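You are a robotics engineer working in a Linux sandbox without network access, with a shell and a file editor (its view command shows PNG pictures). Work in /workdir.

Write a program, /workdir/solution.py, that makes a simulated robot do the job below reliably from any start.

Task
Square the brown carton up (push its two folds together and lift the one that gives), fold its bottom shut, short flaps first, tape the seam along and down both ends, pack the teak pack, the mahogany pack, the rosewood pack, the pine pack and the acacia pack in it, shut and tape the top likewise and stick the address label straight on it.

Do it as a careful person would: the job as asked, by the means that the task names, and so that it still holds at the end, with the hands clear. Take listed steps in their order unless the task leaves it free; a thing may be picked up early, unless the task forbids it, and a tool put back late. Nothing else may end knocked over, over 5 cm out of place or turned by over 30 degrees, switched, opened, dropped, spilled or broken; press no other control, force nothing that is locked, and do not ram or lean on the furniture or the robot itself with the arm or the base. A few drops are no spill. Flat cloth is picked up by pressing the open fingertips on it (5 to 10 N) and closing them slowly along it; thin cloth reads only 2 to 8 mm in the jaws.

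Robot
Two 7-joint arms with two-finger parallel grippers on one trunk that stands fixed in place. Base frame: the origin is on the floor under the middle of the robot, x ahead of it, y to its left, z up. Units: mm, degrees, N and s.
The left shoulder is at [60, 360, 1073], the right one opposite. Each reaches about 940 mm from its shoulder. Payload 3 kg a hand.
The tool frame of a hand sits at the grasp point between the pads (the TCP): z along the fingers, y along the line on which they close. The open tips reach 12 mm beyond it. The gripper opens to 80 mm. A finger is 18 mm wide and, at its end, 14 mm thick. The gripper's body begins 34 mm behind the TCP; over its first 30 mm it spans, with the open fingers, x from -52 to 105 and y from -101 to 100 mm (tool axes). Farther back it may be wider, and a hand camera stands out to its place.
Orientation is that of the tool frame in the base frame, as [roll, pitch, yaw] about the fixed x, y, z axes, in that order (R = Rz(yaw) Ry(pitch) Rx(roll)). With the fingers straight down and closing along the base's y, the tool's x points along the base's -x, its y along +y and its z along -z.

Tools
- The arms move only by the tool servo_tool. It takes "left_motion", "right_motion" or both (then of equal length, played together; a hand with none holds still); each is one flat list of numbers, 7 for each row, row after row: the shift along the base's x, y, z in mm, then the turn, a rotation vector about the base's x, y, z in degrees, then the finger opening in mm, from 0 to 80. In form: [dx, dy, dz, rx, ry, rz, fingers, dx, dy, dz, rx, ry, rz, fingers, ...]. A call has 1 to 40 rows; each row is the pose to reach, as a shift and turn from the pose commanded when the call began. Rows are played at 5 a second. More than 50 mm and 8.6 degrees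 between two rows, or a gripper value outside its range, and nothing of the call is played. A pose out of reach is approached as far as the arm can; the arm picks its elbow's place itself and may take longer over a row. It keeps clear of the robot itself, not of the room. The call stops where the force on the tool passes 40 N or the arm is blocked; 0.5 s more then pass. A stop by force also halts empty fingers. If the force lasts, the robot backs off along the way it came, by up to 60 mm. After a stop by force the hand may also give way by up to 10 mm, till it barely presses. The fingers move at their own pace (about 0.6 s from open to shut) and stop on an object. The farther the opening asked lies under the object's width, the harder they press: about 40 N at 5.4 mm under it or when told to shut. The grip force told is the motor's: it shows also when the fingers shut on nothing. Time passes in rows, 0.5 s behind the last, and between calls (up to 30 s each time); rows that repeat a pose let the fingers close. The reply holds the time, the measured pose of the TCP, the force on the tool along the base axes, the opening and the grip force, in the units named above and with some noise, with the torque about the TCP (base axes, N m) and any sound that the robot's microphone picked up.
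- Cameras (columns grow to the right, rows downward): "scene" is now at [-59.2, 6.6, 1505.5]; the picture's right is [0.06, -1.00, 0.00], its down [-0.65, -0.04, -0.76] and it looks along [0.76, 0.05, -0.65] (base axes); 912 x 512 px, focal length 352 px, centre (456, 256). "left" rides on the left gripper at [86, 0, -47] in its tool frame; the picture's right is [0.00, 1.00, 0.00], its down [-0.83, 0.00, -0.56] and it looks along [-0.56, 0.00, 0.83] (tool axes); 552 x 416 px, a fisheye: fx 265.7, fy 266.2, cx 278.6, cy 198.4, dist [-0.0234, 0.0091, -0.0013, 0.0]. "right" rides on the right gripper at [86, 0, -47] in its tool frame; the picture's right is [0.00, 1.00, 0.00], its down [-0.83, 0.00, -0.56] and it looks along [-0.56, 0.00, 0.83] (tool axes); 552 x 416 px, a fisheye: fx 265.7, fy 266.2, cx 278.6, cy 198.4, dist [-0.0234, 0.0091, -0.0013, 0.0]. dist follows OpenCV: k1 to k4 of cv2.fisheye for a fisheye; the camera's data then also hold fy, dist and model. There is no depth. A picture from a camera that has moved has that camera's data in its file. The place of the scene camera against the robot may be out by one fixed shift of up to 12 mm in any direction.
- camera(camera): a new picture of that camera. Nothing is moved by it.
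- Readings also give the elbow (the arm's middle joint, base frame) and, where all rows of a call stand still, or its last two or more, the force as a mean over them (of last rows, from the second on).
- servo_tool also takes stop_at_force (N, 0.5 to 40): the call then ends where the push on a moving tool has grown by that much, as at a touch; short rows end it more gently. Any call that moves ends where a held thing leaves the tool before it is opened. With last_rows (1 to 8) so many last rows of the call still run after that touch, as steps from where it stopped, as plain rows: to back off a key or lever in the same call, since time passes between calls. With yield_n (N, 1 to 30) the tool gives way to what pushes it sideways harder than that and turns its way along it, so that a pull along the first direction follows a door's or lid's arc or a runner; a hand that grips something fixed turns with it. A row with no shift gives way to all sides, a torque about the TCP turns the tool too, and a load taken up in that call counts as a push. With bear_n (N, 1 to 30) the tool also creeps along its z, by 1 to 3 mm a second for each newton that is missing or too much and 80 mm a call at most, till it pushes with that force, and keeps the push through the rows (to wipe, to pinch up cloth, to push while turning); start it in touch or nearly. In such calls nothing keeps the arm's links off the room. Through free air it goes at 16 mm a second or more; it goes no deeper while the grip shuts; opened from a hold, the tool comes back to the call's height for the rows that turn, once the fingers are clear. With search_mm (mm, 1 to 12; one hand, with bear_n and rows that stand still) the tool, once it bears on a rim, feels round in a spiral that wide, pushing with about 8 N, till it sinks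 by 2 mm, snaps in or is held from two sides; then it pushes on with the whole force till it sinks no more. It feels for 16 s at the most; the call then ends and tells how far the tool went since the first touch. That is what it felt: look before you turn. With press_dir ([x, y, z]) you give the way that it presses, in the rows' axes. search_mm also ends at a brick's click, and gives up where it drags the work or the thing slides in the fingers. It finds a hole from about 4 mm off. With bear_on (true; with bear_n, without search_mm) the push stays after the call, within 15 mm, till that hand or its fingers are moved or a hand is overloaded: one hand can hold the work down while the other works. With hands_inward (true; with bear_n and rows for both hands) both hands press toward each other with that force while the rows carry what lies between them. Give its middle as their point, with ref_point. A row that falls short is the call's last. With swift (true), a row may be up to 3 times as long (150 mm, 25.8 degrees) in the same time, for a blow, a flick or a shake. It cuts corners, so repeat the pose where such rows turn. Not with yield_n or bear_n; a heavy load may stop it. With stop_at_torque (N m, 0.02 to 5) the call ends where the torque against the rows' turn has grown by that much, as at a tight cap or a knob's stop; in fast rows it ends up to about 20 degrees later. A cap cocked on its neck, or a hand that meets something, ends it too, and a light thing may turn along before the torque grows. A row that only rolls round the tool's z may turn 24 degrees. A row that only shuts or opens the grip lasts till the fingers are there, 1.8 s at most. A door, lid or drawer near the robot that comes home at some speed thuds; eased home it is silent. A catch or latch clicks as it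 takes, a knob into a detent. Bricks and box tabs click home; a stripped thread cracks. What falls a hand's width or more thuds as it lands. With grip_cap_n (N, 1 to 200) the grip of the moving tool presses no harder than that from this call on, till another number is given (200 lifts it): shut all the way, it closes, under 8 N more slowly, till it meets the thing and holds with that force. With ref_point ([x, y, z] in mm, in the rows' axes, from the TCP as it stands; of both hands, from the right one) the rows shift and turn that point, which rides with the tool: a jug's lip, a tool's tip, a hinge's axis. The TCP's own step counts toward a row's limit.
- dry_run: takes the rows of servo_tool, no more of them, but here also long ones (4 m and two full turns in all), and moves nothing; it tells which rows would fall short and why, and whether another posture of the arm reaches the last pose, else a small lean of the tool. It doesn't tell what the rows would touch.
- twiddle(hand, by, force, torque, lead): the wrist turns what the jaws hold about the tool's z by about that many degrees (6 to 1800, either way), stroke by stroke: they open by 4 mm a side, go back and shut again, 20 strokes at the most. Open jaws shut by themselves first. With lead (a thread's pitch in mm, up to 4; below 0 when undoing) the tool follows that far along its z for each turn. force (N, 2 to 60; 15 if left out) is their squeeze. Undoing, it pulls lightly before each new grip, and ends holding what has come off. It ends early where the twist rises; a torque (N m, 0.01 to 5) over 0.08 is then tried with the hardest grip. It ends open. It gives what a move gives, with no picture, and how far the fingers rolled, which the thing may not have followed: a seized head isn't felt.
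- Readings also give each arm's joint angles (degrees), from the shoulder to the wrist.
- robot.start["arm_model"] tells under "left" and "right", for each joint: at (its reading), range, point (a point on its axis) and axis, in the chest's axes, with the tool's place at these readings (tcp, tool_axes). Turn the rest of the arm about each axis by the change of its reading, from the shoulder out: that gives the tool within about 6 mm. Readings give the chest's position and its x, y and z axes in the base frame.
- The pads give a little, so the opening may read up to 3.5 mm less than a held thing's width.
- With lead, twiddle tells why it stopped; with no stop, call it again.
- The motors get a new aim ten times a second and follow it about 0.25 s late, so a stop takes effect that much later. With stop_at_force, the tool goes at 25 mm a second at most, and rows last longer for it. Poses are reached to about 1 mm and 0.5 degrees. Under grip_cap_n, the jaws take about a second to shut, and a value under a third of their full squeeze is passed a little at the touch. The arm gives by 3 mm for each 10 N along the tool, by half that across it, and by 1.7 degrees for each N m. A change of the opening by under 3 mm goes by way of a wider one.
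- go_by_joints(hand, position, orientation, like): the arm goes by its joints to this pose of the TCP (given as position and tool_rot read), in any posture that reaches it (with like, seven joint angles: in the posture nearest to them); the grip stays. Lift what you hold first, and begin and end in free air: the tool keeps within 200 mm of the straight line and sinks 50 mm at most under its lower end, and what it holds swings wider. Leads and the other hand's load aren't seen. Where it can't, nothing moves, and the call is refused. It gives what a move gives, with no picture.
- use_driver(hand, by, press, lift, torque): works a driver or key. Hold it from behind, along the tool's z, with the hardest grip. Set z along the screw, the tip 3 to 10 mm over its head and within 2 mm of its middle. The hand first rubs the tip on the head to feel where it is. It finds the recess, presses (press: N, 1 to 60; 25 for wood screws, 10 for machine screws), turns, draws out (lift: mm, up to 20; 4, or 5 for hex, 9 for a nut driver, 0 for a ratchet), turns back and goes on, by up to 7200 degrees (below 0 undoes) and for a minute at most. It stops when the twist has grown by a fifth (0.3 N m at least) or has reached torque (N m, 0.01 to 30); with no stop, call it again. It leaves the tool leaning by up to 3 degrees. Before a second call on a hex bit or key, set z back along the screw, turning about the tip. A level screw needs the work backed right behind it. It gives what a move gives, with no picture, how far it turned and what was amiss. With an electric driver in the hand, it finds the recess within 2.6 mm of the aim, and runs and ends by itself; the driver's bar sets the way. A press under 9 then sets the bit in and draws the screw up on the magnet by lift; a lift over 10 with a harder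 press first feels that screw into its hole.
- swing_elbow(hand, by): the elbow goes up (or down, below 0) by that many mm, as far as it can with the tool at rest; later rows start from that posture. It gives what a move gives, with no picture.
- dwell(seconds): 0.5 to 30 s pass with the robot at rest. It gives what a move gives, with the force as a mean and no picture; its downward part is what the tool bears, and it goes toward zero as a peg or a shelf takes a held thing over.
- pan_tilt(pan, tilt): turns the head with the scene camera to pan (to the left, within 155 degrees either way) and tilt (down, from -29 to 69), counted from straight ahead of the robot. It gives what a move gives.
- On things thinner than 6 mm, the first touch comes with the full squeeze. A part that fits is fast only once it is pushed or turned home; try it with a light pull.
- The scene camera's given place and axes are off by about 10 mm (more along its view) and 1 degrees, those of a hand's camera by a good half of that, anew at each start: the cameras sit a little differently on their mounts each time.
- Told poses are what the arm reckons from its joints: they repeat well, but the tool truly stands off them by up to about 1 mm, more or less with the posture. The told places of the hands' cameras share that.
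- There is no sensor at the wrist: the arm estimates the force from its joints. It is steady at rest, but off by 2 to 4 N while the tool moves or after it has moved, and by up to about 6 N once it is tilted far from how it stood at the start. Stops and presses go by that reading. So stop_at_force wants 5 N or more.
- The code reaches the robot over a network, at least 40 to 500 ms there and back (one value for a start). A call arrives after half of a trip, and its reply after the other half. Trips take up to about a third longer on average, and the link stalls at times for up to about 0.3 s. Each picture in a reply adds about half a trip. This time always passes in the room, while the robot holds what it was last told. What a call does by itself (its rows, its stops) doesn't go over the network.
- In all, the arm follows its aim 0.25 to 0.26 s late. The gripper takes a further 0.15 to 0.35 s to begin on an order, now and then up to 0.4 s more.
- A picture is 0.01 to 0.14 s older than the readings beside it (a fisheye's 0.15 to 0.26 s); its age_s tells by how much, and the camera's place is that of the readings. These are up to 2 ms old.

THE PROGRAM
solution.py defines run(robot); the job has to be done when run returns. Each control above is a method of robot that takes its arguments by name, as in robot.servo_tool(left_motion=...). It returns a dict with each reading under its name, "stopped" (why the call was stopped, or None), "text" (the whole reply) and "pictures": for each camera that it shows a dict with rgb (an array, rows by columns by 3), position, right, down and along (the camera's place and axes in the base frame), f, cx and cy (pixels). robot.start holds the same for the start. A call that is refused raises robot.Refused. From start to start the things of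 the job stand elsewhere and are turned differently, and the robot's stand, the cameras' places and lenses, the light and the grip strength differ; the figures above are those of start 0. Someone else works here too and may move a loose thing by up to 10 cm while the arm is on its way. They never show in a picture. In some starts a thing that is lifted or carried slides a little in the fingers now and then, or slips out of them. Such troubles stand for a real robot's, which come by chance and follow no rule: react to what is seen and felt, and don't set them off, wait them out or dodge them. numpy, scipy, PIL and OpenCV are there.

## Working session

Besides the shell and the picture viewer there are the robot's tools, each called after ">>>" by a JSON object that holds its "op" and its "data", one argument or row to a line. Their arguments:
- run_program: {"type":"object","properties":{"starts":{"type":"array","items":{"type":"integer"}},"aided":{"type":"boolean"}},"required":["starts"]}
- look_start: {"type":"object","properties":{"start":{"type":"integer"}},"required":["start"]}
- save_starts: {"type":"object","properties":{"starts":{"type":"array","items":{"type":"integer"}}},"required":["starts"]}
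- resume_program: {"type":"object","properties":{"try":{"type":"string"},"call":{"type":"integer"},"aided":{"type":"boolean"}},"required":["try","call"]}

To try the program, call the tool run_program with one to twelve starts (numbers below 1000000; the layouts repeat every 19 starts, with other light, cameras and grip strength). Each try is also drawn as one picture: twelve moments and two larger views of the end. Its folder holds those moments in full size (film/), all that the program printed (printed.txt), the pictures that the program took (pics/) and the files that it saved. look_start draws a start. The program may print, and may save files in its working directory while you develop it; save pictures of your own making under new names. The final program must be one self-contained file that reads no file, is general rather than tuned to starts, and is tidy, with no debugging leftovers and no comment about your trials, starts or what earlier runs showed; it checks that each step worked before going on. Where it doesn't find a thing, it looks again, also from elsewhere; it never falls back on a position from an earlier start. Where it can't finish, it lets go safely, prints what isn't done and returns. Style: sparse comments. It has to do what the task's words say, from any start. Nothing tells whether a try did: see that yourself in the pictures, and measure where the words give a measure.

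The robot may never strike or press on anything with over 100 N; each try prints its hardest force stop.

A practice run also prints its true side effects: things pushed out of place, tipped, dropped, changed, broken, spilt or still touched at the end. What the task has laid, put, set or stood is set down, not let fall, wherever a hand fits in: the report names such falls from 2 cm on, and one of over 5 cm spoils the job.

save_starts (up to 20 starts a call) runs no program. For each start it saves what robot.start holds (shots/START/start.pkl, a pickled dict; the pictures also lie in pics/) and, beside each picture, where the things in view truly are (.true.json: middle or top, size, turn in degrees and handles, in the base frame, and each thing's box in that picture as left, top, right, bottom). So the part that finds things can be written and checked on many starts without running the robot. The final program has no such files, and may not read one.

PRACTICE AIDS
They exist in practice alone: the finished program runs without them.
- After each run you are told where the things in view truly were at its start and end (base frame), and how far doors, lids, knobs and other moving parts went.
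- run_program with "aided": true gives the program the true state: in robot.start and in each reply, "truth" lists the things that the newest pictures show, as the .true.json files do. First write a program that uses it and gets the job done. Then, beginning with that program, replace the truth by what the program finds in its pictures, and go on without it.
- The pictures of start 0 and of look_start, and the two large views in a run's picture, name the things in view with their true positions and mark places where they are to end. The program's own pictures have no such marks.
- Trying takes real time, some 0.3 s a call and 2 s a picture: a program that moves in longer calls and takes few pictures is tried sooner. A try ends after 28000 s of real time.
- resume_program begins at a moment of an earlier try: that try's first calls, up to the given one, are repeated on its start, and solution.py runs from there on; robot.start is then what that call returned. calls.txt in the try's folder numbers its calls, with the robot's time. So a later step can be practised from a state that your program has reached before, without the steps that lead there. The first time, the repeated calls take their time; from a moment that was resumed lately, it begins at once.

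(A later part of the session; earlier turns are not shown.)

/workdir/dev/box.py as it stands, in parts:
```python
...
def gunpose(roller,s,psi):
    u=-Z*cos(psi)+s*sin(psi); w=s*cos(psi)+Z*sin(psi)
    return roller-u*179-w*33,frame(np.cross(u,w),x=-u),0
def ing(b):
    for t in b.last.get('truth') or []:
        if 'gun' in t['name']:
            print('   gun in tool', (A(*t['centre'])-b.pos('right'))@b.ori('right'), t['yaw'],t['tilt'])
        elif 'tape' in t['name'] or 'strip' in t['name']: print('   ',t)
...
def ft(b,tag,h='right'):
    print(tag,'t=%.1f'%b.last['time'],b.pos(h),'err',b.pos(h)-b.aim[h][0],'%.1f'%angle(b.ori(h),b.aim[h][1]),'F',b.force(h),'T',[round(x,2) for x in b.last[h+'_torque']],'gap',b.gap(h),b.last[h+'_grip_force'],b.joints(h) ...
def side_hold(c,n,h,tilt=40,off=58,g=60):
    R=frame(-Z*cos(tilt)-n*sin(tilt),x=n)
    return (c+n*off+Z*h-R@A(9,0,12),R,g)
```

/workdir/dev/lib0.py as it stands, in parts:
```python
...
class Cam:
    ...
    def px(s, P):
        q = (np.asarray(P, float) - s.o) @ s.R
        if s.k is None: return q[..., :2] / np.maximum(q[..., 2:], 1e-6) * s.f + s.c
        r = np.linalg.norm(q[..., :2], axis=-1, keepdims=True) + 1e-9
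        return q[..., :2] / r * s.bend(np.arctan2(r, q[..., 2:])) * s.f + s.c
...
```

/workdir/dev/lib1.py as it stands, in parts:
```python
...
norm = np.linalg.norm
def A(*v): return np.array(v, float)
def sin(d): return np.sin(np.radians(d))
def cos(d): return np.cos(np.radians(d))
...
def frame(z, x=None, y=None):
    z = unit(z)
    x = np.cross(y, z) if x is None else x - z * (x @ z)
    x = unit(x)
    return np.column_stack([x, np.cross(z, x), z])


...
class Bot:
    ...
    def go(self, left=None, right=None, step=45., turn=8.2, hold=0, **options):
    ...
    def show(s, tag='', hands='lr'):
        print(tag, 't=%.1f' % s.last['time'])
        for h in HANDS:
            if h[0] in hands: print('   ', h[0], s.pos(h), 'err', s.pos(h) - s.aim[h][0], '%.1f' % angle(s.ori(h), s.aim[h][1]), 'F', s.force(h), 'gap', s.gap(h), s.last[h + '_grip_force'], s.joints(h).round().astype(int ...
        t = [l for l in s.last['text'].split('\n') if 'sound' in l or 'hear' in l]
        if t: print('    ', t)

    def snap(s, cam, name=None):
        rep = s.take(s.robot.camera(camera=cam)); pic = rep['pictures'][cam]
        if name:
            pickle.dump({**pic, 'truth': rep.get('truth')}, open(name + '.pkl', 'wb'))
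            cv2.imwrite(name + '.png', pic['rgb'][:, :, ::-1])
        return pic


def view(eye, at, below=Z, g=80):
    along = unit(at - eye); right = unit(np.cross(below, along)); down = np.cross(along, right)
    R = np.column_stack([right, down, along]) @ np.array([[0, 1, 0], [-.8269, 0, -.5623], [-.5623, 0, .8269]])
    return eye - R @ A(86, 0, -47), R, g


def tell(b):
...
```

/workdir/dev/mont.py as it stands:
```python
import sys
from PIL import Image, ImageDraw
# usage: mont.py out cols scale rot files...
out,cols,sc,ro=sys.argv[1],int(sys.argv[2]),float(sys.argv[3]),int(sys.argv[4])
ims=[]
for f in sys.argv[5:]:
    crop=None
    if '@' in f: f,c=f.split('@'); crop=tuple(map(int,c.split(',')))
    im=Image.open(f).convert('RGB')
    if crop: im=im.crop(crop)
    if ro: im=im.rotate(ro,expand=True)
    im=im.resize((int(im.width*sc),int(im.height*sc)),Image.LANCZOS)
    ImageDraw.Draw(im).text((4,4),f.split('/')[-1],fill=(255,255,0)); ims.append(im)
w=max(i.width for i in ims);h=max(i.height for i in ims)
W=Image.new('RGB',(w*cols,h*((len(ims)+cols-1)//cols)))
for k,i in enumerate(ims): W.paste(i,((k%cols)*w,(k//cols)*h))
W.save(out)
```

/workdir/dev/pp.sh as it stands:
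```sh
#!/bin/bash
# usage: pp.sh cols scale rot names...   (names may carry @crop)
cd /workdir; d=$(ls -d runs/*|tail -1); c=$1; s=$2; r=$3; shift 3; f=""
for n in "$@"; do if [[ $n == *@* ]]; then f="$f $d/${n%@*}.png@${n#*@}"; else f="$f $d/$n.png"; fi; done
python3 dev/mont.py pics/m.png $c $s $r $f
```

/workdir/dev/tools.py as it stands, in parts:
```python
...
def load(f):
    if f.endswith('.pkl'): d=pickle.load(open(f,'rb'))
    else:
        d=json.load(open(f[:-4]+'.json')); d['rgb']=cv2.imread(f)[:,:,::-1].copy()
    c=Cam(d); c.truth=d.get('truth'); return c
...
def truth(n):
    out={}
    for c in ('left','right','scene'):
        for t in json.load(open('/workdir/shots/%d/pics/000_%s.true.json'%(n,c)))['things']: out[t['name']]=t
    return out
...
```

```bash
cd /workdir; cat $(ls -d runs/*|tail -1)/printed.txt | cut -c1-220; C=@330,150,650,390; dev/pp.sh 3 1.7 0 a$C b$C c$C p40$C p20$C d$C
```

```text
side t=204.3
    l [696.  -31.1 943.8] err [0.  0.1 6.5] 0.1 F [-1.9  0.3 13. ] gap 59.8 0.1 [-12  48  48  94   6  34 -75] [603.  62. -81.]
    r [ 670.9  -89.7 1122.5] err [-0.6  0.3  2.8] 0.4 F [-2.3  0.4  9.7] gap 22.9 22.0 [-39  32  55 107  76  66  39] [536.  84.  58.]
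    T: C [666.0, -3.0, 876.0] yaw -180.0 tilt 90; back B 90; back T 1; front B 90; front T 1; in [666.0, -90.0, 921.0] -180.0; right B 90
edge t=209.5 [ 441.   -90.4 1087.7] err [-0.  -0.4 -0.5] 0.2 F [-2.9 -1.1  4.5] T [-0.7, -0.04, -0.12] gap 22.6 22.1 [-52 -23  60 152 108 101  -2] ['heard: rip, rip, rip, rip']
    T: C [666.0, -4.0, 876.0] yaw -180.0 tilt 90; back B 90; back T 1; front B 90; right B 90
   gun in tool [-38.7  17.9  -1.5] 0.0 90
round t=214.1 [ 364.1  -89.7 1006. ] err [-2.8  0.3 -0.5] 0.5 F [-8.6 -0.4  6. ] T [-0.57, -0.34, -0.09] gap 22.4 22.7 [-54 -22  68 164 110 102 -46] []
    T: C [667.0, -4.0, 876.0] yaw -180.0 tilt 90; back B 90; front B 90; front T 0; in [667.0, -90.0, 921.0] -180.0; right B 90
   gun in tool [-38.5  18.4  -1.6] 0.0 89
down t=216.7 [361.9 -90.3 942.4] err [-5.  -0.3  0.9] 3.1 F [-18.8  -4.   13.8] T [-0.9, -2.08, -0.66] gap 29.6 22.0 [-95 -16 110 161 109 100 -61] []
    T: C [672.0, 0.0, 876.0] yaw -176.0 tilt 90; back B 90; front B 90; in [678.0, -87.0, 921.0] -176.0; right B 90
   gun in tool [-29.8  28.4  -0.3] 1.0 91
-55 t=219.3 [403.8 -90.6 992.1] err [ 0.3 -0.6 -0.9] 0.2 F [-2.   0.8 -0.2] T [-0.76, 0.36, -0.24] gap 25.2 22.5 [-89   1 100 156 100  84 -31] ['heard: snap']
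   gun in tool [-40.8  10.2  -1.3] 3.0 92
-45 t=221.5 [ 427.2  -90.2 1013.7] err [-0.8 -0.2  0.5] 0.4 F [-2.7 -0.5 -0.8] T [-0.58, 0.29, -0.31] gap 25.2 22.3 [-89   5 100 152  97  80 -17] []
   gun in tool [-41.3   9.6   0.2] 4.0 92
-40 t=223.3 [ 440.8  -90.3 1021.6] err [-0.1 -0.3 -0. ] 0.6 F [-1.9  0.9 -0.7] T [-0.79, 0.32, -0.27] gap 25.2 22.8 [-88   4  99 150  97  81 -10] []
   gun in tool [-41.5  10.   -0.7] 4.0 92
-35 t=225.0 [ 452.9  -90.6 1028.1] err [-0.1 -0.6 -0.8] 0.5 F [-1.9 -0.5  0.5] T [-0.67, 0.25, -0.14] gap 25.2 21.9 [-86   0  97 148  98  85  -4] []
   gun in tool [-41.4  10.3  -0.4] 5.0 92
-30 t=226.6 [ 465.6  -90.1 1034.3] err [-0.2 -0.1 -0.5] 0.4 F [-4.2 -0.5 -0.3] T [-0.57, 0.31, -0.33] gap 24.2 22.4 [-91  -5 100 146 100  89   3] []
   gun in tool [-41.4  11.4   0. ] 6.0 92
-25 t=228.3 [ 478.5  -90.3 1038.9] err [-0.6 -0.3 -0.6] 0.5 F [-2.4 -0.6  0.6] T [-0.85, 0.34, -0.12] gap 23.7 22.0 [-93  -9 102 144 102  92  10] []
   gun in tool [-42.2  13.1  -0.7] 7.0 92
-20 t=229.9 [ 490.7  -88.9 1043.7] err [-2.3  1.1  0.9] 0.9 F [-12.8  -0.1  10.4] T [-0.93, 0.71, -0.26] gap 23.4 21.9 [-96 -12 104 142 103  95  17] []
   gun in tool [-41.4  13.4  -1.3] 6.0 92
away t=232.9 [ 449.2  -89.9 1042.8] err [0.2 0.1 0. ] 0.5 F [-3.9 -1.7 -0.3] T [-0.7, 0.39, -0.3] gap 22.9 22.5 [-92  12 104 149  94  74  12] []
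    T: C [676.0, -1.0, 876.0] yaw -173.0 tilt 90; back B 90; front B 90; front T -1; in [687.0, -87.0, 921.0] -173.0; right B 90
   gun in tool [-41.2  14.8  -1. ] 5.0 91
```

View /workdir/pics/m.png

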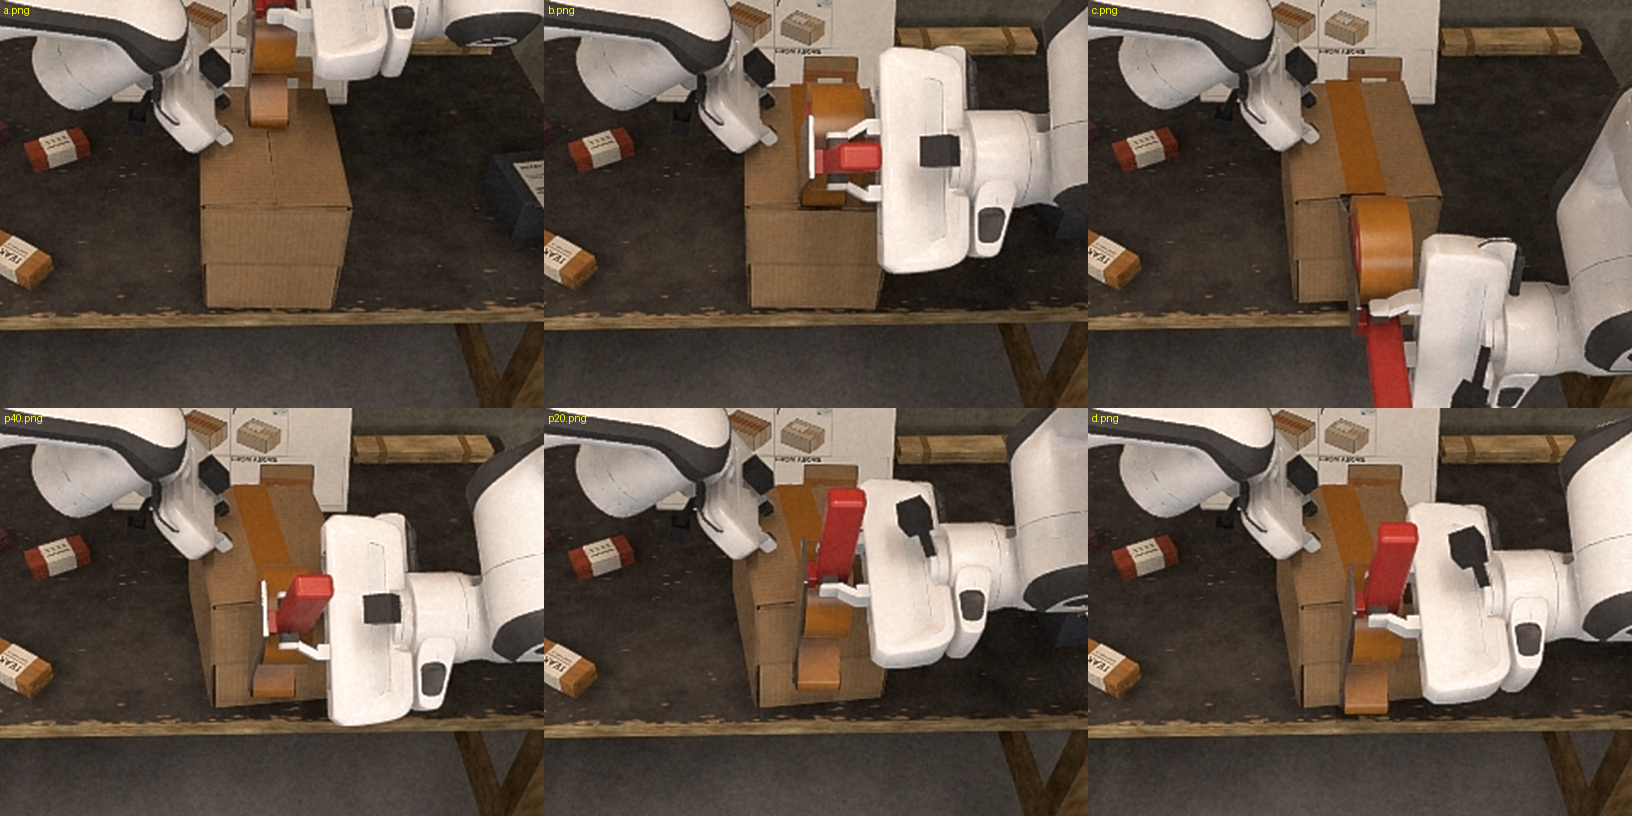

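```bash
cd /workdir/dev; sed -n 126,132p ../runs/030_start10/calls.txt| tr '\n' ';'
cat > e19.py <<'EOF'
def run(robot):
    b=Bot(robot)
    c=A(666,-90,928.3); s=-X
    b.aim['right']=gunpose(c+Z*10+X*20,s,-15); c2=c+X*30;b.aim['left']=side_hold(c2,Y,-6)
    E=A(541-1.75,-90,928.3)
    b.go(right=[gunpose(E+Z*9+X*8,s,-35)],step=15,hold=1); ft(b,'edge')
    b.go(right=[gunpose(E+Z*11,s,-38),gunpose(E+Z*12+s*10,s,-44),gunpose(E+Z*3+s*17,s,-50),gunpose(E-Z*10+s*16,s,-58)],step=8,hold=1); ft(b,'round'); b.snap('scene'); tell(b); ing(b)
    b.go(right=[gunpose(E+s*7-Z*12,s,-58)],step=4,hold=1); ft(b,'in')
    b.go(right=[gunpose(E+s*7-Z*35,s,-58)],step=10,hold=1); ft(b,'down')
    b.go(right=[gunpose(E+s*7-Z*70,s,-58)],step=10,hold=1); ft(b,'down'); b.snap('scene','c'); tell(b); ing(b)
    for psi in (-52,-47,-42,-37,-32,-27):
        out=max(13,27.9*-cos(psi+90+69))
        b.go(right=[gunpose(E+s*(out-6)-Z*70,s,psi)],step=10,turn=4,hold=1); ft(b,psi)
        if 'snap' in b.last['text']: break
    b.go(right=[gunpose(E+s*60-Z*70,s,psi)],step=8,hold=1); ft(b,'away')
    b.go(right=[gunpose(E+s*60-Y*200,s,psi)]); b.snap('scene','d'); tell(b); ing(b)
    b.go(left=[side_hold(c2,Y,60),view(A(450,0,980),A(541,-90,900))]); b.snap('left','e')
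    b.go(left=[side_hold(c2,Y,160),(A(790,-70,1020),frame(-Z+X*.2,x=X-Y*.3),80)]); b.show('far'); b.snap('left','f')
EOF
cat lib1.py box.py e19.py > ../solution.py
```

```text
126 202.9 s servo_tool;127 204.3 s servo_tool;128 204.5 s camera;129 209.5 s servo_tool;130 209.7 s camera;131 214.1 s servo_tool;132 214.3 s camera;
```

>>> {"op": "resume_program", "data": {
  "try": "030_start10",
  "call": 128,
  "aided": true
}}

```text
start 10: the program ran to its end; ended at 237 s after 20 calls; force stops 0; side effects: sample gun is still touched; picture: runs/031_start10/film.png
truly, at the start (base frame, mm): brown carton middle [659.0, 54.0, 742.0], turned -85.0 degrees; teak pack middle [621.0, 258.0, 754.0], turned 57.0 degrees; brown carton inside top [615.0, 50.0, 828.0], turned -85.0 degrees; mahogany pack middle [859.0, 233.0, 754.0], turned 117.0 degrees; rosewood pack middle [889.0, 369.0, 754.0], turned 131.0 degrees; pine pack middle [882.0, -46.0, 754.0], turned 58.0 degrees; acacia pack middle [605.0, 427.0, 754.0], turned 75.0 degrees; address label middle [688.0, -508.0, 815.0], turned -82.0 degrees; brown carton back bottom flap middle [580.0, -123.0, 752.0], turned to 0.0 degrees (shut 90.0, open 0.0); brown carton right bottom flap middle [587.0, -158.0, 745.0], turned to -0.0 degrees (shut 90.0, open 0.0); brown carton back wall middle [673.0, -115.0, 752.0], turned to 178.0 degrees (shut 90.0, open 0.0); brown carton back top flap middle [767.0, -108.0, 752.0], turned to 0.0 degrees (shut 90.0, open 0.0); brown carton front bottom flap middle [566.0, 46.0, 742.0], turned to 0.0 degrees (shut 90.0, open 0.0); brown carton left bottom flap middle [567.0, 82.0, 749.0], turned to 0.0 degrees (shut 90.0, open 0.0); brown carton left wall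 middle [656.0, 89.0, 749.0], turned to 2.0 degrees (shut 90.0, open 0.0); red tape gun middle [807.0, -302.0, 769.0], turned 20.0 degrees
truly, at the end (base frame, mm): brown carton middle [672.0, -2.0, 876.0], turned -176.0 degrees; teak pack middle [621.0, 258.0, 754.0], turned 57.0 degrees; brown carton inside top [678.0, -89.0, 921.0], turned -176.0 degrees; mahogany pack middle [859.0, 233.0, 754.0], turned 117.0 degrees; rosewood pack middle [889.0, 369.0, 754.0], turned 131.0 degrees; pine pack middle [882.0, -46.0, 754.0], turned 58.0 degrees; acacia pack middle [605.0, 427.0, 754.0], turned 75.0 degrees; address label middle [688.0, -508.0, 815.0], turned -82.0 degrees; red tape gun middle [458.0, -292.0, 1073.0], turned -2.0 degrees; brown carton left bottom flap middle [753.0, -82.0, 923.0], turned to 90.0 degrees (shut 90.0, open 0.0); brown carton front bottom flap middle [675.0, -45.0, 927.0], turned to 90.3 degrees (shut 90.0, open 0.0); brown carton left wall middle [796.0, -81.0, 876.0], turned to 87.8 degrees (shut 90.0, open 0.0); brown carton back bottom flap middle [675.0, -133.0, 927.0], turned to 90.1 degrees (shut 90.0, open 0.0); brown carton right bottom flap middle [596.0, -96.0, 923.0], turned to 90.0 degrees (shut 90.0, open 0.0); brown carton back wall middle [678.0, -176.0, 876.0], turned to 92.2 degrees (shut 90.0, open 0.0); brown carton left top flap middle [796.0, -81.0, 787.0], turned to -0.0 degrees (shut 90.0, open 0.0)
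truly, parts that move: brown carton back bottom flap turns from 90 (shut) to 0 (open) degrees: 0 at the start, 0 to 90.3 on the way, 90.1 at the end; brown carton right bottom flap turns from 90 (shut) to 0 (open) degrees: -0 at the start, -0 to 90 on the way, 90 at the end; brown carton back wall turns from 90 (shut) to 0 (open) degrees: 178 at the start, 92.2 to 178 on the way, 92.2 at the end; brown carton back top flap turns from 90 (shut) to 0 (open) degrees: 0 at the start, 0 to 1 on the way, 0.7 at the end; brown carton front bottom flap turns from 90 (shut) to 0 (open) degrees: 0 at the start, 0 to 90.3 on the way, 90.3 at the end; brown carton left bottom flap turns from 90 (shut) to 0 (open) degrees: 0 at the start, 0 to 90 on the way, 90 at the end; brown carton left wall turns from 90 (shut) to 0 (open) degrees: 2 at the start, 2 to 87.8 on the way, 87.8 at the end; brown carton right wall turns from 90 (shut) to 0 (open) degrees: 87.7 at the start, 87.7 to 87.8 on the way, 87.8 at the end
.5  0. ] T [-0.68, 0.35, -0.09] gap 22.1 22.0 [-50 -25  62 161 110 103 -22] []
    T: C [666.0, -3.0, 876.0] yaw -180.0 tilt 90; back B 90; front B 90; front T 1; right B 90
   gun in tool [-39.5  16.9  -1.2] -1.0 90
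in t=214.2 [ 396.5  -90.2 1038.5] err [-1.4 -0.2 -0.6] 1.2 F [-7.  -0.4 -1.2] T [-0.6, 0.81, -0.26] gap 22.1 22.6 [-52 -23  63 159 109 102 -22] []
down t=215.6 [ 397.   -90.6 1015.3] err [-0.9 -0.6 -0.8] 1.2 F [-4.3 -0.1 -0.7] T [-0.7, 0.62, 0.14] gap 22.4 21.7 [-58 -16  69 158 107  98 -27] []
down t=217.3 [397.2 -89.8 980.5] err [-0.7  0.2 -0.6] 0.9 F [-5.1 -0.9 -0.3] T [-0.67, 0.57, -0.32] gap 22.4 22.2 [-64   5  76 156  99  81 -36] []
    T: C [667.0, -3.0, 876.0] yaw -180.0 tilt 90; back B 90; front B 90; front T 1; in [667.0, -90.0, 921.0] -180.0; right B 90
   gun in tool [-39.7  15.6  -1.1] -1.0 90
-52 t=218.9 [410.4 -90.  993.6] err [-1.1  0.  -0.9] 0.5 F [-3.1 -0.6  0.4] T [-0.8, 0.55, -0.3] gap 22.4 22.3 [-65   1  77 155 100  84 -27] []
-47 t=220.2 [ 422.9  -90.2 1004.1] err [-0.9 -0.2 -0.4] 0.3 F [-4.6  0.3 -2.4] T [-0.51, 0.49, -0.26] gap 22.4 22.5 [-65   1  76 153  99  84 -21] []
-42 t=221.5 [ 434.2  -89.8 1012.9] err [-2.8  0.2 -0.5] 0.7 F [-8.8  0.6  2.1] T [-0.83, 0.65, -0.27] gap 22.4 21.7 [-65   1  76 151  99  84 -13] []
-37 t=222.8 [ 445.9  -88.8 1020.8] err [-3.2  1.2 -0.3] 0.7 F [-15.3  -1.9   7.9] T [-0.87, 0.69, -0.4] gap 22.6 22.2 [-65   3  75 149  98  83  -7] []
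-32 t=224.0 [ 457.6  -88.8 1028.5] err [-4.   1.2  0.9] 0.9 F [-17.3  -3.4   8.5] T [-0.7, 0.79, -0.25] gap 22.9 21.4 [-64   5  75 147  96  81   0] []
-27 t=225.3 [ 470.4  -88.4 1034.7] err [-4.3  1.6  1.9] 0.9 F [-18.1  -1.5  13.8] T [-0.63, 0.75, -0.18] gap 23.4 22.2 [-63   8  74 145  95  79   6] []
away t=227.4 [ 426.7  -89.8 1032.1] err [-0.7  0.2 -0.7] 0.1 F [-3.4 -1.6  0.6] T [-0.64, 0.42, -0.22] gap 23.1 22.5 [-61 -14  72 154 105  96   6] ['heard: snap']
    T: C [672.0, -2.0, 876.0] yaw -176.0 tilt 90; back B 90; back T 1; front B 90; front T -0; in [678.0, -89.0, 921.0] -176.0; right B 90
   gun in tool [-40.4  15.1  -1.6] -2.0 89
  STOP short ['left hand out of reach, approached as far as the arm can: row 19 (row 19: the arm is stretched; short by 3.0 mm and 2.0 degrees)']
far t=236.9
    l [ 774.7  -63.7 1031.7] err [0. 0. 0.] 0.0 F [-0.6 -0.1  1.2] gap 80.1 0.1 [  23   66   30   26  -28   80 -145] [ 719.  100. -150.]
    r [ 426.9 -290.7 1102.2] err [-0.5 -0.7 -0.6] 0.2 F [-3.2 -1.  -1.2] gap 22.9 22.2 [-74 -16  48 148  77 117  10] [330. 112.  34.]
```

```bash
cd /workdir; cat $(ls -d runs/*|tail -1)/printed.txt | cut -c1-220; C=@330,150,650,390; python3 - <<'EOF'
import cv2,glob,numpy as np
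d=sorted(glob.glob('runs/*'))[-1]+'/'
S=lambda n: cv2.resize(cv2.imread(d+n+'.png')[150:390,330:650],(552,416))
H=lambda n: cv2.rotate(cv2.imread(d+n+'.png'),cv2.ROTATE_180)
cv2.imwrite('pics/m.png',np.vstack([np.hstack([S('c'),S('d')]),np.hstack([H('e'),H('f')])]))
EOF
```

```text
edge t=208.3 [ 471.5  -90.2 1103.4] err [-0.1 -0.2  0.5] 0.2 F [-1.7 -1.   2.1] T [-0.45, 0.0, -0.17] gap 22.9 21.5 [-55 -17  62 146 105  97   9] ['heard: rip, rip, rip']
round t=212.4 [ 388.6  -89.8 1041. ] err [-0.3  0.2 -0.1] 0.5 F [-1.8  0.5  0. ] T [-0.68, 0.35, -0.09] gap 22.1 22.0 [-50 -25  62 161 110 103 -22] []
    T: C [666.0, -3.0, 876.0] yaw -180.0 tilt 90; back B 90; front B 90; front T 1; right B 90
   gun in tool [-39.5  16.9  -1.2] -1.0 90
in t=214.2 [ 396.5  -90.2 1038.5] err [-1.4 -0.2 -0.6] 1.2 F [-7.  -0.4 -1.2] T [-0.6, 0.81, -0.26] gap 22.1 22.6 [-52 -23  63 159 109 102 -22] []
down t=215.6 [ 397.   -90.6 1015.3] err [-0.9 -0.6 -0.8] 1.2 F [-4.3 -0.1 -0.7] T [-0.7, 0.62, 0.14] gap 22.4 21.7 [-58 -16  69 158 107  98 -27] []
down t=217.3 [397.2 -89.8 980.5] err [-0.7  0.2 -0.6] 0.9 F [-5.1 -0.9 -0.3] T [-0.67, 0.57, -0.32] gap 22.4 22.2 [-64   5  76 156  99  81 -36] []
    T: C [667.0, -3.0, 876.0] yaw -180.0 tilt 90; back B 90; front B 90; front T 1; in [667.0, -90.0, 921.0] -180.0; right B 90
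   gun in tool [-39.7  15.6  -1.1] -1.0 90
-52 t=218.9 [410.4 -90.  993.6] err [-1.1  0.  -0.9] 0.5 F [-3.1 -0.6  0.4] T [-0.8, 0.55, -0.3] gap 22.4 22.3 [-65   1  77 155 100  84 -27] []
-47 t=220.2 [ 422.9  -90.2 1004.1] err [-0.9 -0.2 -0.4] 0.3 F [-4.6  0.3 -2.4] T [-0.51, 0.49, -0.26] gap 22.4 22.5 [-65   1  76 153  99  84 -21] []
-42 t=221.5 [ 434.2  -89.8 1012.9] err [-2.8  0.2 -0.5] 0.7 F [-8.8  0.6  2.1] T [-0.83, 0.65, -0.27] gap 22.4 21.7 [-65   1  76 151  99  84 -13] []
-37 t=222.8 [ 445.9  -88.8 1020.8] err [-3.2  1.2 -0.3] 0.7 F [-15.3  -1.9   7.9] T [-0.87, 0.69, -0.4] gap 22.6 22.2 [-65   3  75 149  98  83  -7] []
-32 t=224.0 [ 457.6  -88.8 1028.5] err [-4.   1.2  0.9] 0.9 F [-17.3  -3.4   8.5] T [-0.7, 0.79, -0.25] gap 22.9 21.4 [-64   5  75 147  96  81   0] []
-27 t=225.3 [ 470.4  -88.4 1034.7] err [-4.3  1.6  1.9] 0.9 F [-18.1  -1.5  13.8] T [-0.63, 0.75, -0.18] gap 23.4 22.2 [-63   8  74 145  95  79   6] []
away t=227.4 [ 426.7  -89.8 1032.1] err [-0.7  0.2 -0.7] 0.1 F [-3.4 -1.6  0.6] T [-0.64, 0.42, -0.22] gap 23.1 22.5 [-61 -14  72 154 105  96   6] ['heard: snap']
    T: C [672.0, -2.0, 876.0] yaw -176.0 tilt 90; back B 90; back T 1; front B 90; front T -0; in [678.0, -89.0, 921.0] -176.0; right B 90
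   gun in tool [-40.4  15.1  -1.6] -2.0 89
  STOP short ['left hand out of reach, approached as far as the arm can: row 19 (row 19: the arm is stretched; short by 3.0 mm and 2.0 degrees)']
far t=236.9
    l [ 774.7  -63.7 1031.7] err [0. 0. 0.] 0.0 F [-0.6 -0.1  1.2] gap 80.1 0.1 [  23   66   30   26  -28   80 -145] [ 719.  100. -150.]
    r [ 426.9 -290.7 1102.2] err [-0.5 -0.7 -0.6] 0.2 F [-3.2 -1.  -1.2] gap 22.9 22.2 [-74 -16  48 148  77 117  10] [330. 112.  34.]
```

View /workdir/pics/m.png

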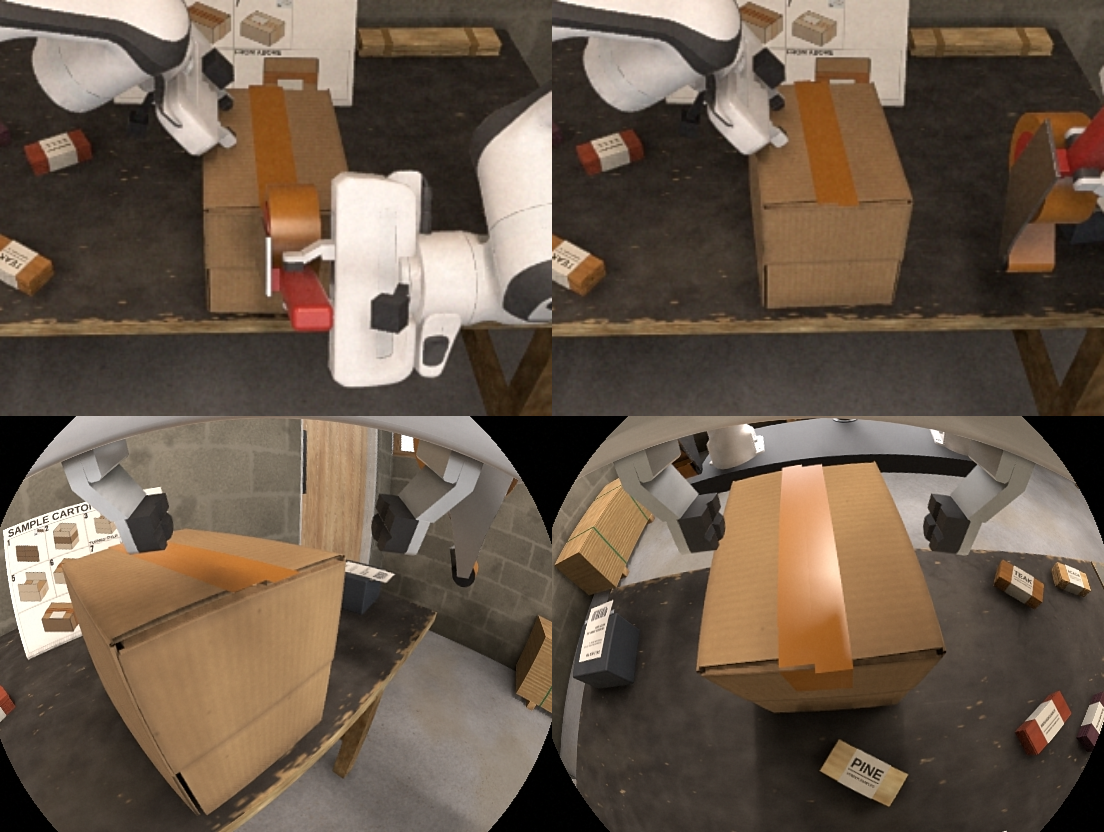

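```bash
cd /workdir/dev
cat > e20.py <<'EOF'
def run(robot):
    b=Bot(robot)
    c=A(666,-90,928.3); s=-X
    b.aim['right']=gunpose(c+Z*10+X*20,s,-15); c2=c+X*30;b.aim['left']=side_hold(c2,Y,-6)
    E=A(541-1.75,-90,928.3)
    b.go(right=[gunpose(E+Z*9.5+X*8,s,0)],step=15,hold=1); ft(b,'edge')
    for a in (0,15,30,45,60,75,90):
        b.go(right=[gunpose(E+(Z*cos(a)+s*sin(a))*(9.5-a/40),s,5-a*63/90)],step=8,hold=1); ft(b,a)
    for z in (8,20,35,50):
        b.go(right=[gunpose(E+s*7-Z*z,s,-58)],step=10,hold=1); ft(b,'down %d'%z)
    b.snap('scene','c'); tell(b); ing(b)
    for psi in (-52,-47,-42,-37,-32,-27):
        out=max(13,27.9*-cos(psi+90+69))
        b.go(right=[gunpose(E+s*(out-6)-Z*50,s,psi)],step=10,turn=4,hold=1); ft(b,psi)
        if 'snap' in b.last['text']: break
    for o in (20,30,45,60):
        b.go(right=[gunpose(E+s*o-Z*50,s,psi)],step=8,hold=1); ft(b,'away %d'%o)
    b.go(right=[gunpose(E+s*60-Y*200,s,psi)]); b.snap('scene','d'); tell(b); ing(b)
EOF
cat lib1.py box.py e20.py > ../solution.py
cat > last2.sh <<'EOF'
#!/bin/bash
cd /workdir; cat $(ls -d runs/*|tail -1)/printed.txt | cut -c1-${1:-200}
EOF
chmod +x last2.sh
```

```text
(no output)
```

>>> {"op": "resume_program", "data": {
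  "try": "030_start10",
  "call": 128,
  "aided": true
}}

```text
start 10: the program ran to its end; ended at 237 s after 22 calls; force stops 0; side effects: sample carton front bottom is still touched; sample gun is still touched; picture: runs/032_start10/film.png
truly, at the start (base frame, mm): brown carton middle [659.0, 54.0, 742.0], turned -85.0 degrees; teak pack middle [621.0, 258.0, 754.0], turned 57.0 degrees; brown carton inside top [615.0, 50.0, 828.0], turned -85.0 degrees; mahogany pack middle [859.0, 233.0, 754.0], turned 117.0 degrees; rosewood pack middle [889.0, 369.0, 754.0], turned 131.0 degrees; pine pack middle [882.0, -46.0, 754.0], turned 58.0 degrees; acacia pack middle [605.0, 427.0, 754.0], turned 75.0 degrees; address label middle [688.0, -508.0, 815.0], turned -82.0 degrees; brown carton back bottom flap middle [580.0, -123.0, 752.0], turned to 0.0 degrees (shut 90.0, open 0.0); brown carton right bottom flap middle [587.0, -158.0, 745.0], turned to -0.0 degrees (shut 90.0, open 0.0); brown carton back wall middle [673.0, -115.0, 752.0], turned to 178.0 degrees (shut 90.0, open 0.0); brown carton back top flap middle [767.0, -108.0, 752.0], turned to 0.0 degrees (shut 90.0, open 0.0); brown carton front bottom flap middle [566.0, 46.0, 742.0], turned to 0.0 degrees (shut 90.0, open 0.0); brown carton left bottom flap middle [567.0, 82.0, 749.0], turned to 0.0 degrees (shut 90.0, open 0.0); brown carton left wall middle [656.0, 89.0, 749.0], turned to 2.0 degrees (shut 90.0, open 0.0); red tape gun middle [807.0, -302.0, 769.0], turned 20.0 degrees
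truly, at the end (base frame, mm): brown carton middle [666.0, -3.0, 876.0], turned -180.0 degrees; teak pack middle [621.0, 258.0, 754.0], turned 57.0 degrees; brown carton inside top [667.0, -90.0, 921.0], turned -180.0 degrees; mahogany pack middle [859.0, 233.0, 754.0], turned 117.0 degrees; rosewood pack middle [889.0, 369.0, 754.0], turned 131.0 degrees; acacia pack middle [605.0, 427.0, 754.0], turned 75.0 degrees; address label middle [688.0, -508.0, 815.0], turned -82.0 degrees; brown carton front bottom flap middle [667.0, -47.0, 927.0], turned to 90.3 degrees (shut 90.0, open 0.0); red tape gun middle [422.0, -291.0, 1064.0], turned 0.0 degrees; brown carton back bottom flap middle [660.0, -134.0, 927.0], turned to 90.0 degrees (shut 90.0, open 0.0); brown carton right bottom flap middle [585.0, -92.0, 923.0], turned to 90.0 degrees (shut 90.0, open 0.0); brown carton back wall middle [661.0, -177.0, 876.0], turned to 92.3 degrees (shut 90.0, open 0.0); brown carton front top flap middle [666.0, -4.0, 783.0], turned to 0.8 degrees (shut 90.0, open 0.0); brown carton right wall middle [542.0, -91.0, 876.0], turned to 87.7 degrees (shut 90.0, open 0.0); brown carton back top flap middle [661.0, -177.0, 783.0], turned to 0.5 degrees (shut 90.0, open 0.0); brown carton right top flap middle [542.0, -90.0, 787.0], turned to -0.0 degrees (shut 90.0, open 0.0)
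truly, parts that move: brown carton back bottom flap turns from 90 (shut) to 0 (open) degrees: 0 at the start, 0 to 90.3 on the way, 90 at the end; brown carton right bottom flap turns from 90 (shut) to 0 (open) degrees: -0 at the start, -0 to 90 on the way, 90 at the end; brown carton back wall turns from 90 (shut) to 0 (open) degrees: 178 at the start, 92.3 to 178 on the way, 92.3 at the end; brown carton back top flap turns from 90 (shut) to 0 (open) degrees: 0 at the start, 0 to 1.4 on the way, 0.5 at the end; brown carton front bottom flap turns from 90 (shut) to 0 (open) degrees: 0 at the start, 0 to 90.3 on the way, 90.3 at the end; brown carton left bottom flap turns from 90 (shut) to 0 (open) degrees: 0 at the start, 0 to 0 on the way, 0 at the end; brown carton left wall turns from 90 (shut) to 0 (open) degrees: 2 at the start, 2 to 2 on the way, 2 at the end; brown carton right wall turns from 90 (shut) to 0 (open) degrees: 87.7 at the start, 87.7 to 87.7 on the way, 87.7 at the end
04  95  19] []
60 t=215.8 [ 450.1  -90.1 1094.7] err [-0.9 -0.1 -0.4] 0.7 F [-4.6 -1.6  0.4] T [-0.58, 0.47, -0.13] gap 22.1 22.7 [-51 -21  59 150 106  99   7] []
75 t=217.7 [ 421.7  -90.3 1074.7] err [-0.5 -0.3 -0.8] 0.8 F [-3.9 -0.8 -0.1] T [-0.56, 0.58, -0.12] gap 22.1 22.5 [-50 -24  59 155 108 101  -6] ['heard: rip']
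90 t=219.6 [ 396.9  -90.5 1050.3] err [-0.8 -0.5 -0.8] 0.8 F [-3.6  0.3 -1.2] T [-0.56, 0.62, -0.16] gap 22.4 21.6 [-49 -25  61 160 110 103 -20] []
down 8 t=221.4 [ 397.3  -90.4 1042.1] err [-0.6 -0.4 -1. ] 0.8 F [-3.4  0.5 -0.8] T [-0.64, 0.7, 0.03] gap 22.4 21.6 [-51 -23  62 159 109 102 -22] []
down 20 t=222.7 [ 397.9  -89.7 1030.4] err [-0.   0.3 -0.7] 1.0 F [-3.6 -1.   0. ] T [-0.74, 0.68, 0.06] gap 22.4 22.2 [-53 -19  64 159 108 100 -24] []
down 35 t=224.0 [ 398.2  -90.4 1015.1] err [ 0.3 -0.4 -1. ] 0.9 F [-6.3 -2.1 -1.1] T [-0.74, 0.68, -0.23] gap 22.4 22.6 [-57 -15  69 158 107  97 -27] []
down 50 t=225.3 [ 398.2  -90.4 1000.7] err [ 0.3 -0.4 -0.4] 0.9 F [-4.7 -0.6 -0.6] T [-0.58, 0.67, -0.07] gap 22.4 21.2 [-60  -8  72 158 104  92 -31] []
    T: C [666.0, -3.0, 876.0] yaw -180.0 tilt 90; back B 90; front B 90; front T 1; in [667.0, -90.0, 921.0] -180.0; right B 90
   gun in tool [-38.4  15.7  -1.5] 0.0 90
-52 t=226.9 [ 411.3  -90.  1013.4] err [-0.2  0.  -1.1] 0.4 F [-6.3  0.1 -1.2] T [-0.58, 0.61, -0.45] gap 22.4 21.2 [-60  -9  71 156 104  93 -23] []
-47 t=228.1 [ 424.3  -90.2 1023.8] err [ 0.5 -0.2 -0.7] 0.4 F [-5.3  0.8  1.4] T [-1.02, 0.71, -0.34] gap 22.4 22.4 [-59  -9  70 154 103  92 -16] []
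-42 t=229.4 [ 437.2  -90.3 1032.3] err [ 0.2 -0.3 -1.1] 0.6 F [-6.4 -1.   1.1] T [-0.91, 0.74, -0.39] gap 22.4 22.0 [-61  -9  71 152 103  92  -9] ['heard: snap']
away 20 t=230.7 [ 425.   -90.8 1032.7] err [ 1.  -0.8 -0.7] 0.1 F [-4.4 -0.9  0. ] T [-0.55, 0.43, -0.4] gap 22.4 21.3 [-59 -13  69 154 105  95  -9] []
away 30 t=232.0 [ 414.4  -90.7 1032.4] err [ 0.4 -0.7 -1. ] 0.4 F [-3.3 -1.5 -0.7] T [-0.63, 0.34, -0.33] gap 22.4 22.2 [-56 -16  67 156 106  97  -9] []
away 45 t=233.3 [ 400.2  -90.7 1032.9] err [ 1.2 -0.7 -0.5] 0.4 F [-1.5  0.   0. ] T [-0.67, 0.33, -0.09] gap 22.4 21.9 [-53 -20  64 158 108 100  -8] []
away 60 t=234.6 [ 384.4  -90.2 1033.2] err [ 0.4 -0.2 -0.2] 0.4 F [-1.6 -1.2 -2. ] T [-0.28, 0.42, -0.13] gap 22.4 21.7 [-50 -24  62 161 110 102  -7] []
    T: C [666.0, -3.0, 876.0] yaw -180.0 tilt 90; back B 90; back T 0; front B 90; front T 1; in [667.0, -90.0, 921.0] -180.0; right B 90
   gun in tool [-39.   16.1  -0.7] 0.0 90
```

```bash
cd /workdir; dev/last2.sh | head -20; C=@330,150,650,390; dev/pp.sh 2 1.7 0 c$C d$C
```

```text
edge t=206.9 [ 579.5  -89.4 1119.2] err [-0.8  0.6  2.4] 1.2 F [-0.9  0.5 10.3] T [-0.49, 0.53, -0.09] gap 22.1 22.2 [-51  15  63 125  88  73  48] ['heard: rip, rip']
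0 t=208.2 [ 587.2  -90.3 1112.3] err [-0.5 -0.3 -0.9] 1.1 F [-5.4 -2.6 -0.6] T [-0.62, 0.53, -0.29] gap 22.1 21.9 [-50  17  62 124  86  72  53] []
15 t=210.1 [ 552.4  -90.5 1117.4] err [-0.2 -0.5 -1.1] 0.7 F [-3.5 -1.1  0.5] T [-0.57, 0.47, -0.09] gap 22.1 21.7 [-55   7  65 130  92  78  41] []
30 t=212.1 [ 517.1  -90.9 1116. ] err [-0.2 -0.9 -1. ] 0.4 F [-1.9 -0.1 -1.8] T [-0.55, 0.3, -0.25] gap 22.1 21.7 [-56  -5  64 137  99  88  30] []
45 t=213.9 [ 482.3  -90.1 1108.6] err [-0.7 -0.1 -0.5] 0.5 F [-2.6 -0.6 -1.1] T [-0.44, 0.35, -0.11] gap 22.1 22.2 [-55 -15  62 144 104  95  19] []
60 t=215.8 [ 450.1  -90.1 1094.7] err [-0.9 -0.1 -0.4] 0.7 F [-4.6 -1.6  0.4] T [-0.58, 0.47, -0.13] gap 22.1 22.7 [-51 -21  59 150 106  99   7] []
75 t=217.7 [ 421.7  -90.3 1074.7] err [-0.5 -0.3 -0.8] 0.8 F [-3.9 -0.8 -0.1] T [-0.56, 0.58, -0.12] gap 22.1 22.5 [-50 -24  59 155 108 101  -6] ['heard: rip']
90 t=219.6 [ 396.9  -90.5 1050.3] err [-0.8 -0.5 -0.8] 0.8 F [-3.6  0.3 -1.2] T [-0.56, 0.62, -0.16] gap 22.4 21.6 [-49 -25  61 160 110 103 -20] []
down 8 t=221.4 [ 397.3  -90.4 1042.1] err [-0.6 -0.4 -1. ] 0.8 F [-3.4  0.5 -0.8] T [-0.64, 0.7, 0.03] gap 22.4 21.6 [-51 -23  62 159 109 102 -22] []
down 20 t=222.7 [ 397.9  -89.7 1030.4] err [-0.   0.3 -0.7] 1.0 F [-3.6 -1.   0. ] T [-0.74, 0.68, 0.06] gap 22.4 22.2 [-53 -19  64 159 108 100 -24] []
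down 35 t=224.0 [ 398.2  -90.4 1015.1] err [ 0.3 -0.4 -1. ] 0.9 F [-6.3 -2.1 -1.1] T [-0.74, 0.68, -0.23] gap 22.4 22.6 [-57 -15  69 158 107  97 -27] []
down 50 t=225.3 [ 398.2  -90.4 1000.7] err [ 0.3 -0.4 -0.4] 0.9 F [-4.7 -0.6 -0.6] T [-0.58, 0.67, -0.07] gap 22.4 21.2 [-60  -8  72 158 104  92 -31] []
    T: C [666.0, -3.0, 876.0] yaw -180.0 tilt 90; back B 90; front B 90; front T 1; in [667.0, -90.0, 921.0] -180.0; right B 90
   gun in tool [-38.4  15.7  -1.5] 0.0 90
-52 t=226.9 [ 411.3  -90.  1013.4] err [-0.2  0.  -1.1] 0.4 F [-6.3  0.1 -1.2] T [-0.58, 0.61, -0.45] gap 22.4 21.2 [-60  -9  71 156 104  93 -23] []
-47 t=228.1 [ 424.3  -90.2 1023.8] err [ 0.5 -0.2 -0.7] 0.4 F [-5.3  0.8  1.4] T [-1.02, 0.71, -0.34] gap 22.4 22.4 [-59  -9  70 154 103  92 -16] []
-42 t=229.4 [ 437.2  -90.3 1032.3] err [ 0.2 -0.3 -1.1] 0.6 F [-6.4 -1.   1.1] T [-0.91, 0.74, -0.39] gap 22.4 22.0 [-61  -9  71 152 103  92  -9] ['heard: snap']
away 20 t=230.7 [ 425.   -90.8 1032.7] err [ 1.  -0.8 -0.7] 0.1 F [-4.4 -0.9  0. ] T [-0.55, 0.43, -0.4] gap 22.4 21.3 [-59 -13  69 154 105  95  -9] []
away 30 t=232.0 [ 414.4  -90.7 1032.4] err [ 0.4 -0.7 -1. ] 0.4 F [-3.3 -1.5 -0.7] T [-0.63, 0.34, -0.33] gap 22.4 22.2 [-56 -16  67 156 106  97  -9] []
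away 45 t=233.3 [ 400.2  -90.7 1032.9] err [ 1.2 -0.7 -0.5] 0.4 F [-1.5  0.   0. ] T [-0.67, 0.33, -0.09] gap 22.4 21.9 [-53 -20  64 158 108 100  -8] []
```

View /workdir/pics/m.png

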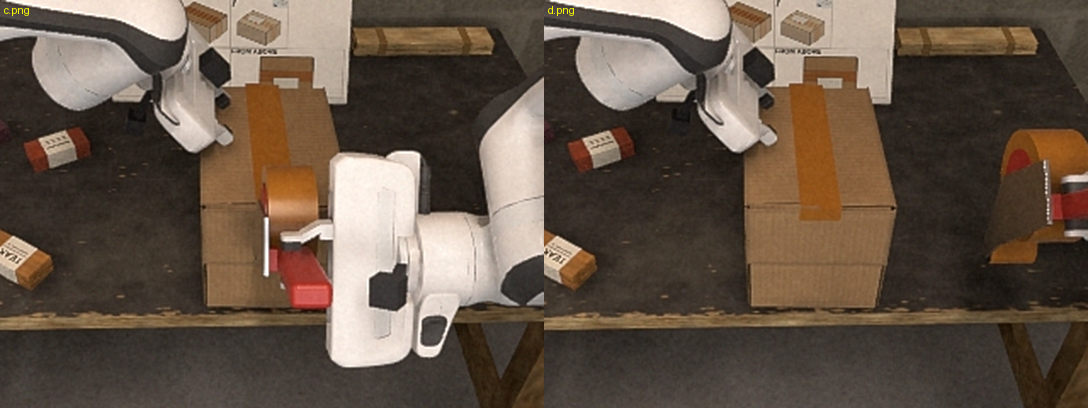

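```bash
cd /workdir
ls runs/00[2-5]_start6/ | head -80; ls pics
```

```text
runs/002_start6/:
pics

runs/003_start6/:
calls.txt
film
film.png
pics
printed.txt
s0.pkl
s0.png
solution.py
v0.pkl
v0.png
v1.pkl
v1.png
v2.pkl
v2.png
v3.pkl
v3.png
v4.pkl
v4.png
v5.pkl
v5.png
v6.pkl
v6.png
v7.pkl
v7.png
v8.pkl
v8.png

runs/004_start6/:
calls.txt
film
film.png
pics
printed.txt
solution.py
v0.pkl
v0.png
v1.pkl
v1.png
v10.pkl
v10.png
v11.pkl
v11.png
v2.pkl
v2.png
v3.pkl
v3.png
v4.pkl
v4.png
v5.pkl
v5.png
v6.pkl
v6.png
v7.pkl
v7.png
v8.pkl
v8.png
v9.pkl
v9.png

runs/005_start6/:
calls.txt
film
film.png
h0.pkl
h0.png
h1.pkl
h1.png
h2.pkl
h2.png
h3.pkl
h3.png
h4.pkl
h4.png
h5.pkl
h5.png
pics
m.png
m0.png
m2.png
```

```bash
cd /workdir/dev; python3 - <<'EOF'
from tools import *
import glob
best=[]
t=truth(6).get('leaflet'); print(t)
for f in glob.glob('../runs/00[345]_start6/*.pkl'):
    c=load(f)
    p=A(*t['centre'])
    try:
        u=c.px(p[None])[0]
    except Exception as e: print(e); continue
    if 30<u[0]<520 and 30<u[1]<390: best.append((np.linalg.norm(c.o-p) if hasattr(c,'o') else 0,f,u))
for b in sorted(best,key=lambda b:b[0]): print(b)
EOF
grep -n "class Cam" -A45 lib0.py
```

```text
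None
96:class Cam:
97-    def __init__(s, pic):
98-        s.rgb = pic['rgb']; s.o = np.array(pic['position'], float)
99-        s.R = np.column_stack([pic['right'], pic['down'], pic['along']])
100-        s.f = A(pic['f'], pic.get('fy', pic['f'])); s.c = A(pic['cx'], pic['cy'])
101-        s.k = np.array(pic['dist']) if pic.get('model') == 'fisheye' else None
102-    def bend(s, t):
103-        return t * (1 + sum(k * t ** (2 * i + 2) for i, k in enumerate(s.k)))
104-    def px(s, P):
105-        q = (np.asarray(P, float) - s.o) @ s.R
106-        if s.k is None: return q[..., :2] / np.maximum(q[..., 2:], 1e-6) * s.f + s.c
107-        r = np.linalg.norm(q[..., :2], axis=-1, keepdims=True) + 1e-9
108-        return q[..., :2] / r * s.bend(np.arctan2(r, q[..., 2:])) * s.f + s.c
109-    def ray(s, uv):
110-        m = (np.asarray(uv, float) - s.c) / s.f
111-        r = np.linalg.norm(m, axis=-1, keepdims=True) + 1e-9
112-        if s.k is None: t = np.arctan(r)
113-        else:
114-            t = r.copy()
115-            for _ in range(8): t += r - s.bend(t)
116-        return np.concatenate([m / r * np.sin(t), np.cos(t)], -1) @ s.R.T
117-    def on(s, uv, p, n=Z):
118-        d = s.ray(uv); return s.o + d * (((p - s.o) @ n) / (d @ n))[..., None]
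119-    def flat(s, o, u, v, ur, vr, res=1.):
120-        a, b = np.meshgrid(np.arange(ur[0], ur[1], res), np.arange(vr[0], vr[1], res))
121-        m = s.px(o + a[..., None] * u + b[..., None] * v).astype(np.float32)
122-        return cv2.remap(s.rgb, m[..., 0], m[..., 1], cv2.INTER_LINEAR)
123-
124-def tell(rep):
125-    out = []
126-    for t in rep.get('truth') or []:
127-        n = t['name'].replace('brown carton', 'C')
128-        if 'now' in t: out.append('%s %.0f' % (n[2:].replace(' flap', '').replace('bottom', 'B').replace('top', 'T'), t['now']))
129-        elif n == 'C': out.append('C %s yaw %s tilt %s' % (t['centre'], t['yaw'], t['tilt']))
130-        elif n == 'C inside': out.append('in %s %s' % (t['top'], t['yaw']))
131-        elif 'gun' in n: out.append('gun %s %s %s' % (t['centre'], t['yaw'], t['tilt']))
132-    print('    T:', '; '.join(sorted(out)))Traceback (most recent call last):
  File "<stdin>", line 7, in <module>
TypeError: 'NoneType' object is not subscriptable
```

```bash
cd /workdir; d=runs/003_start6; python3 dev/mont.py pics/m.png 4 0.7 180 $d/v0.png $d/v1.png $d/v2.png $d/v3.png $d/v4.png $d/v5.png $d/v6.png $d/v7.png $d/v8.png runs/004_start6/v0.png runs/004_start6/v1.png runs/004_start6/v2.png
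```

```text
(no output)
```

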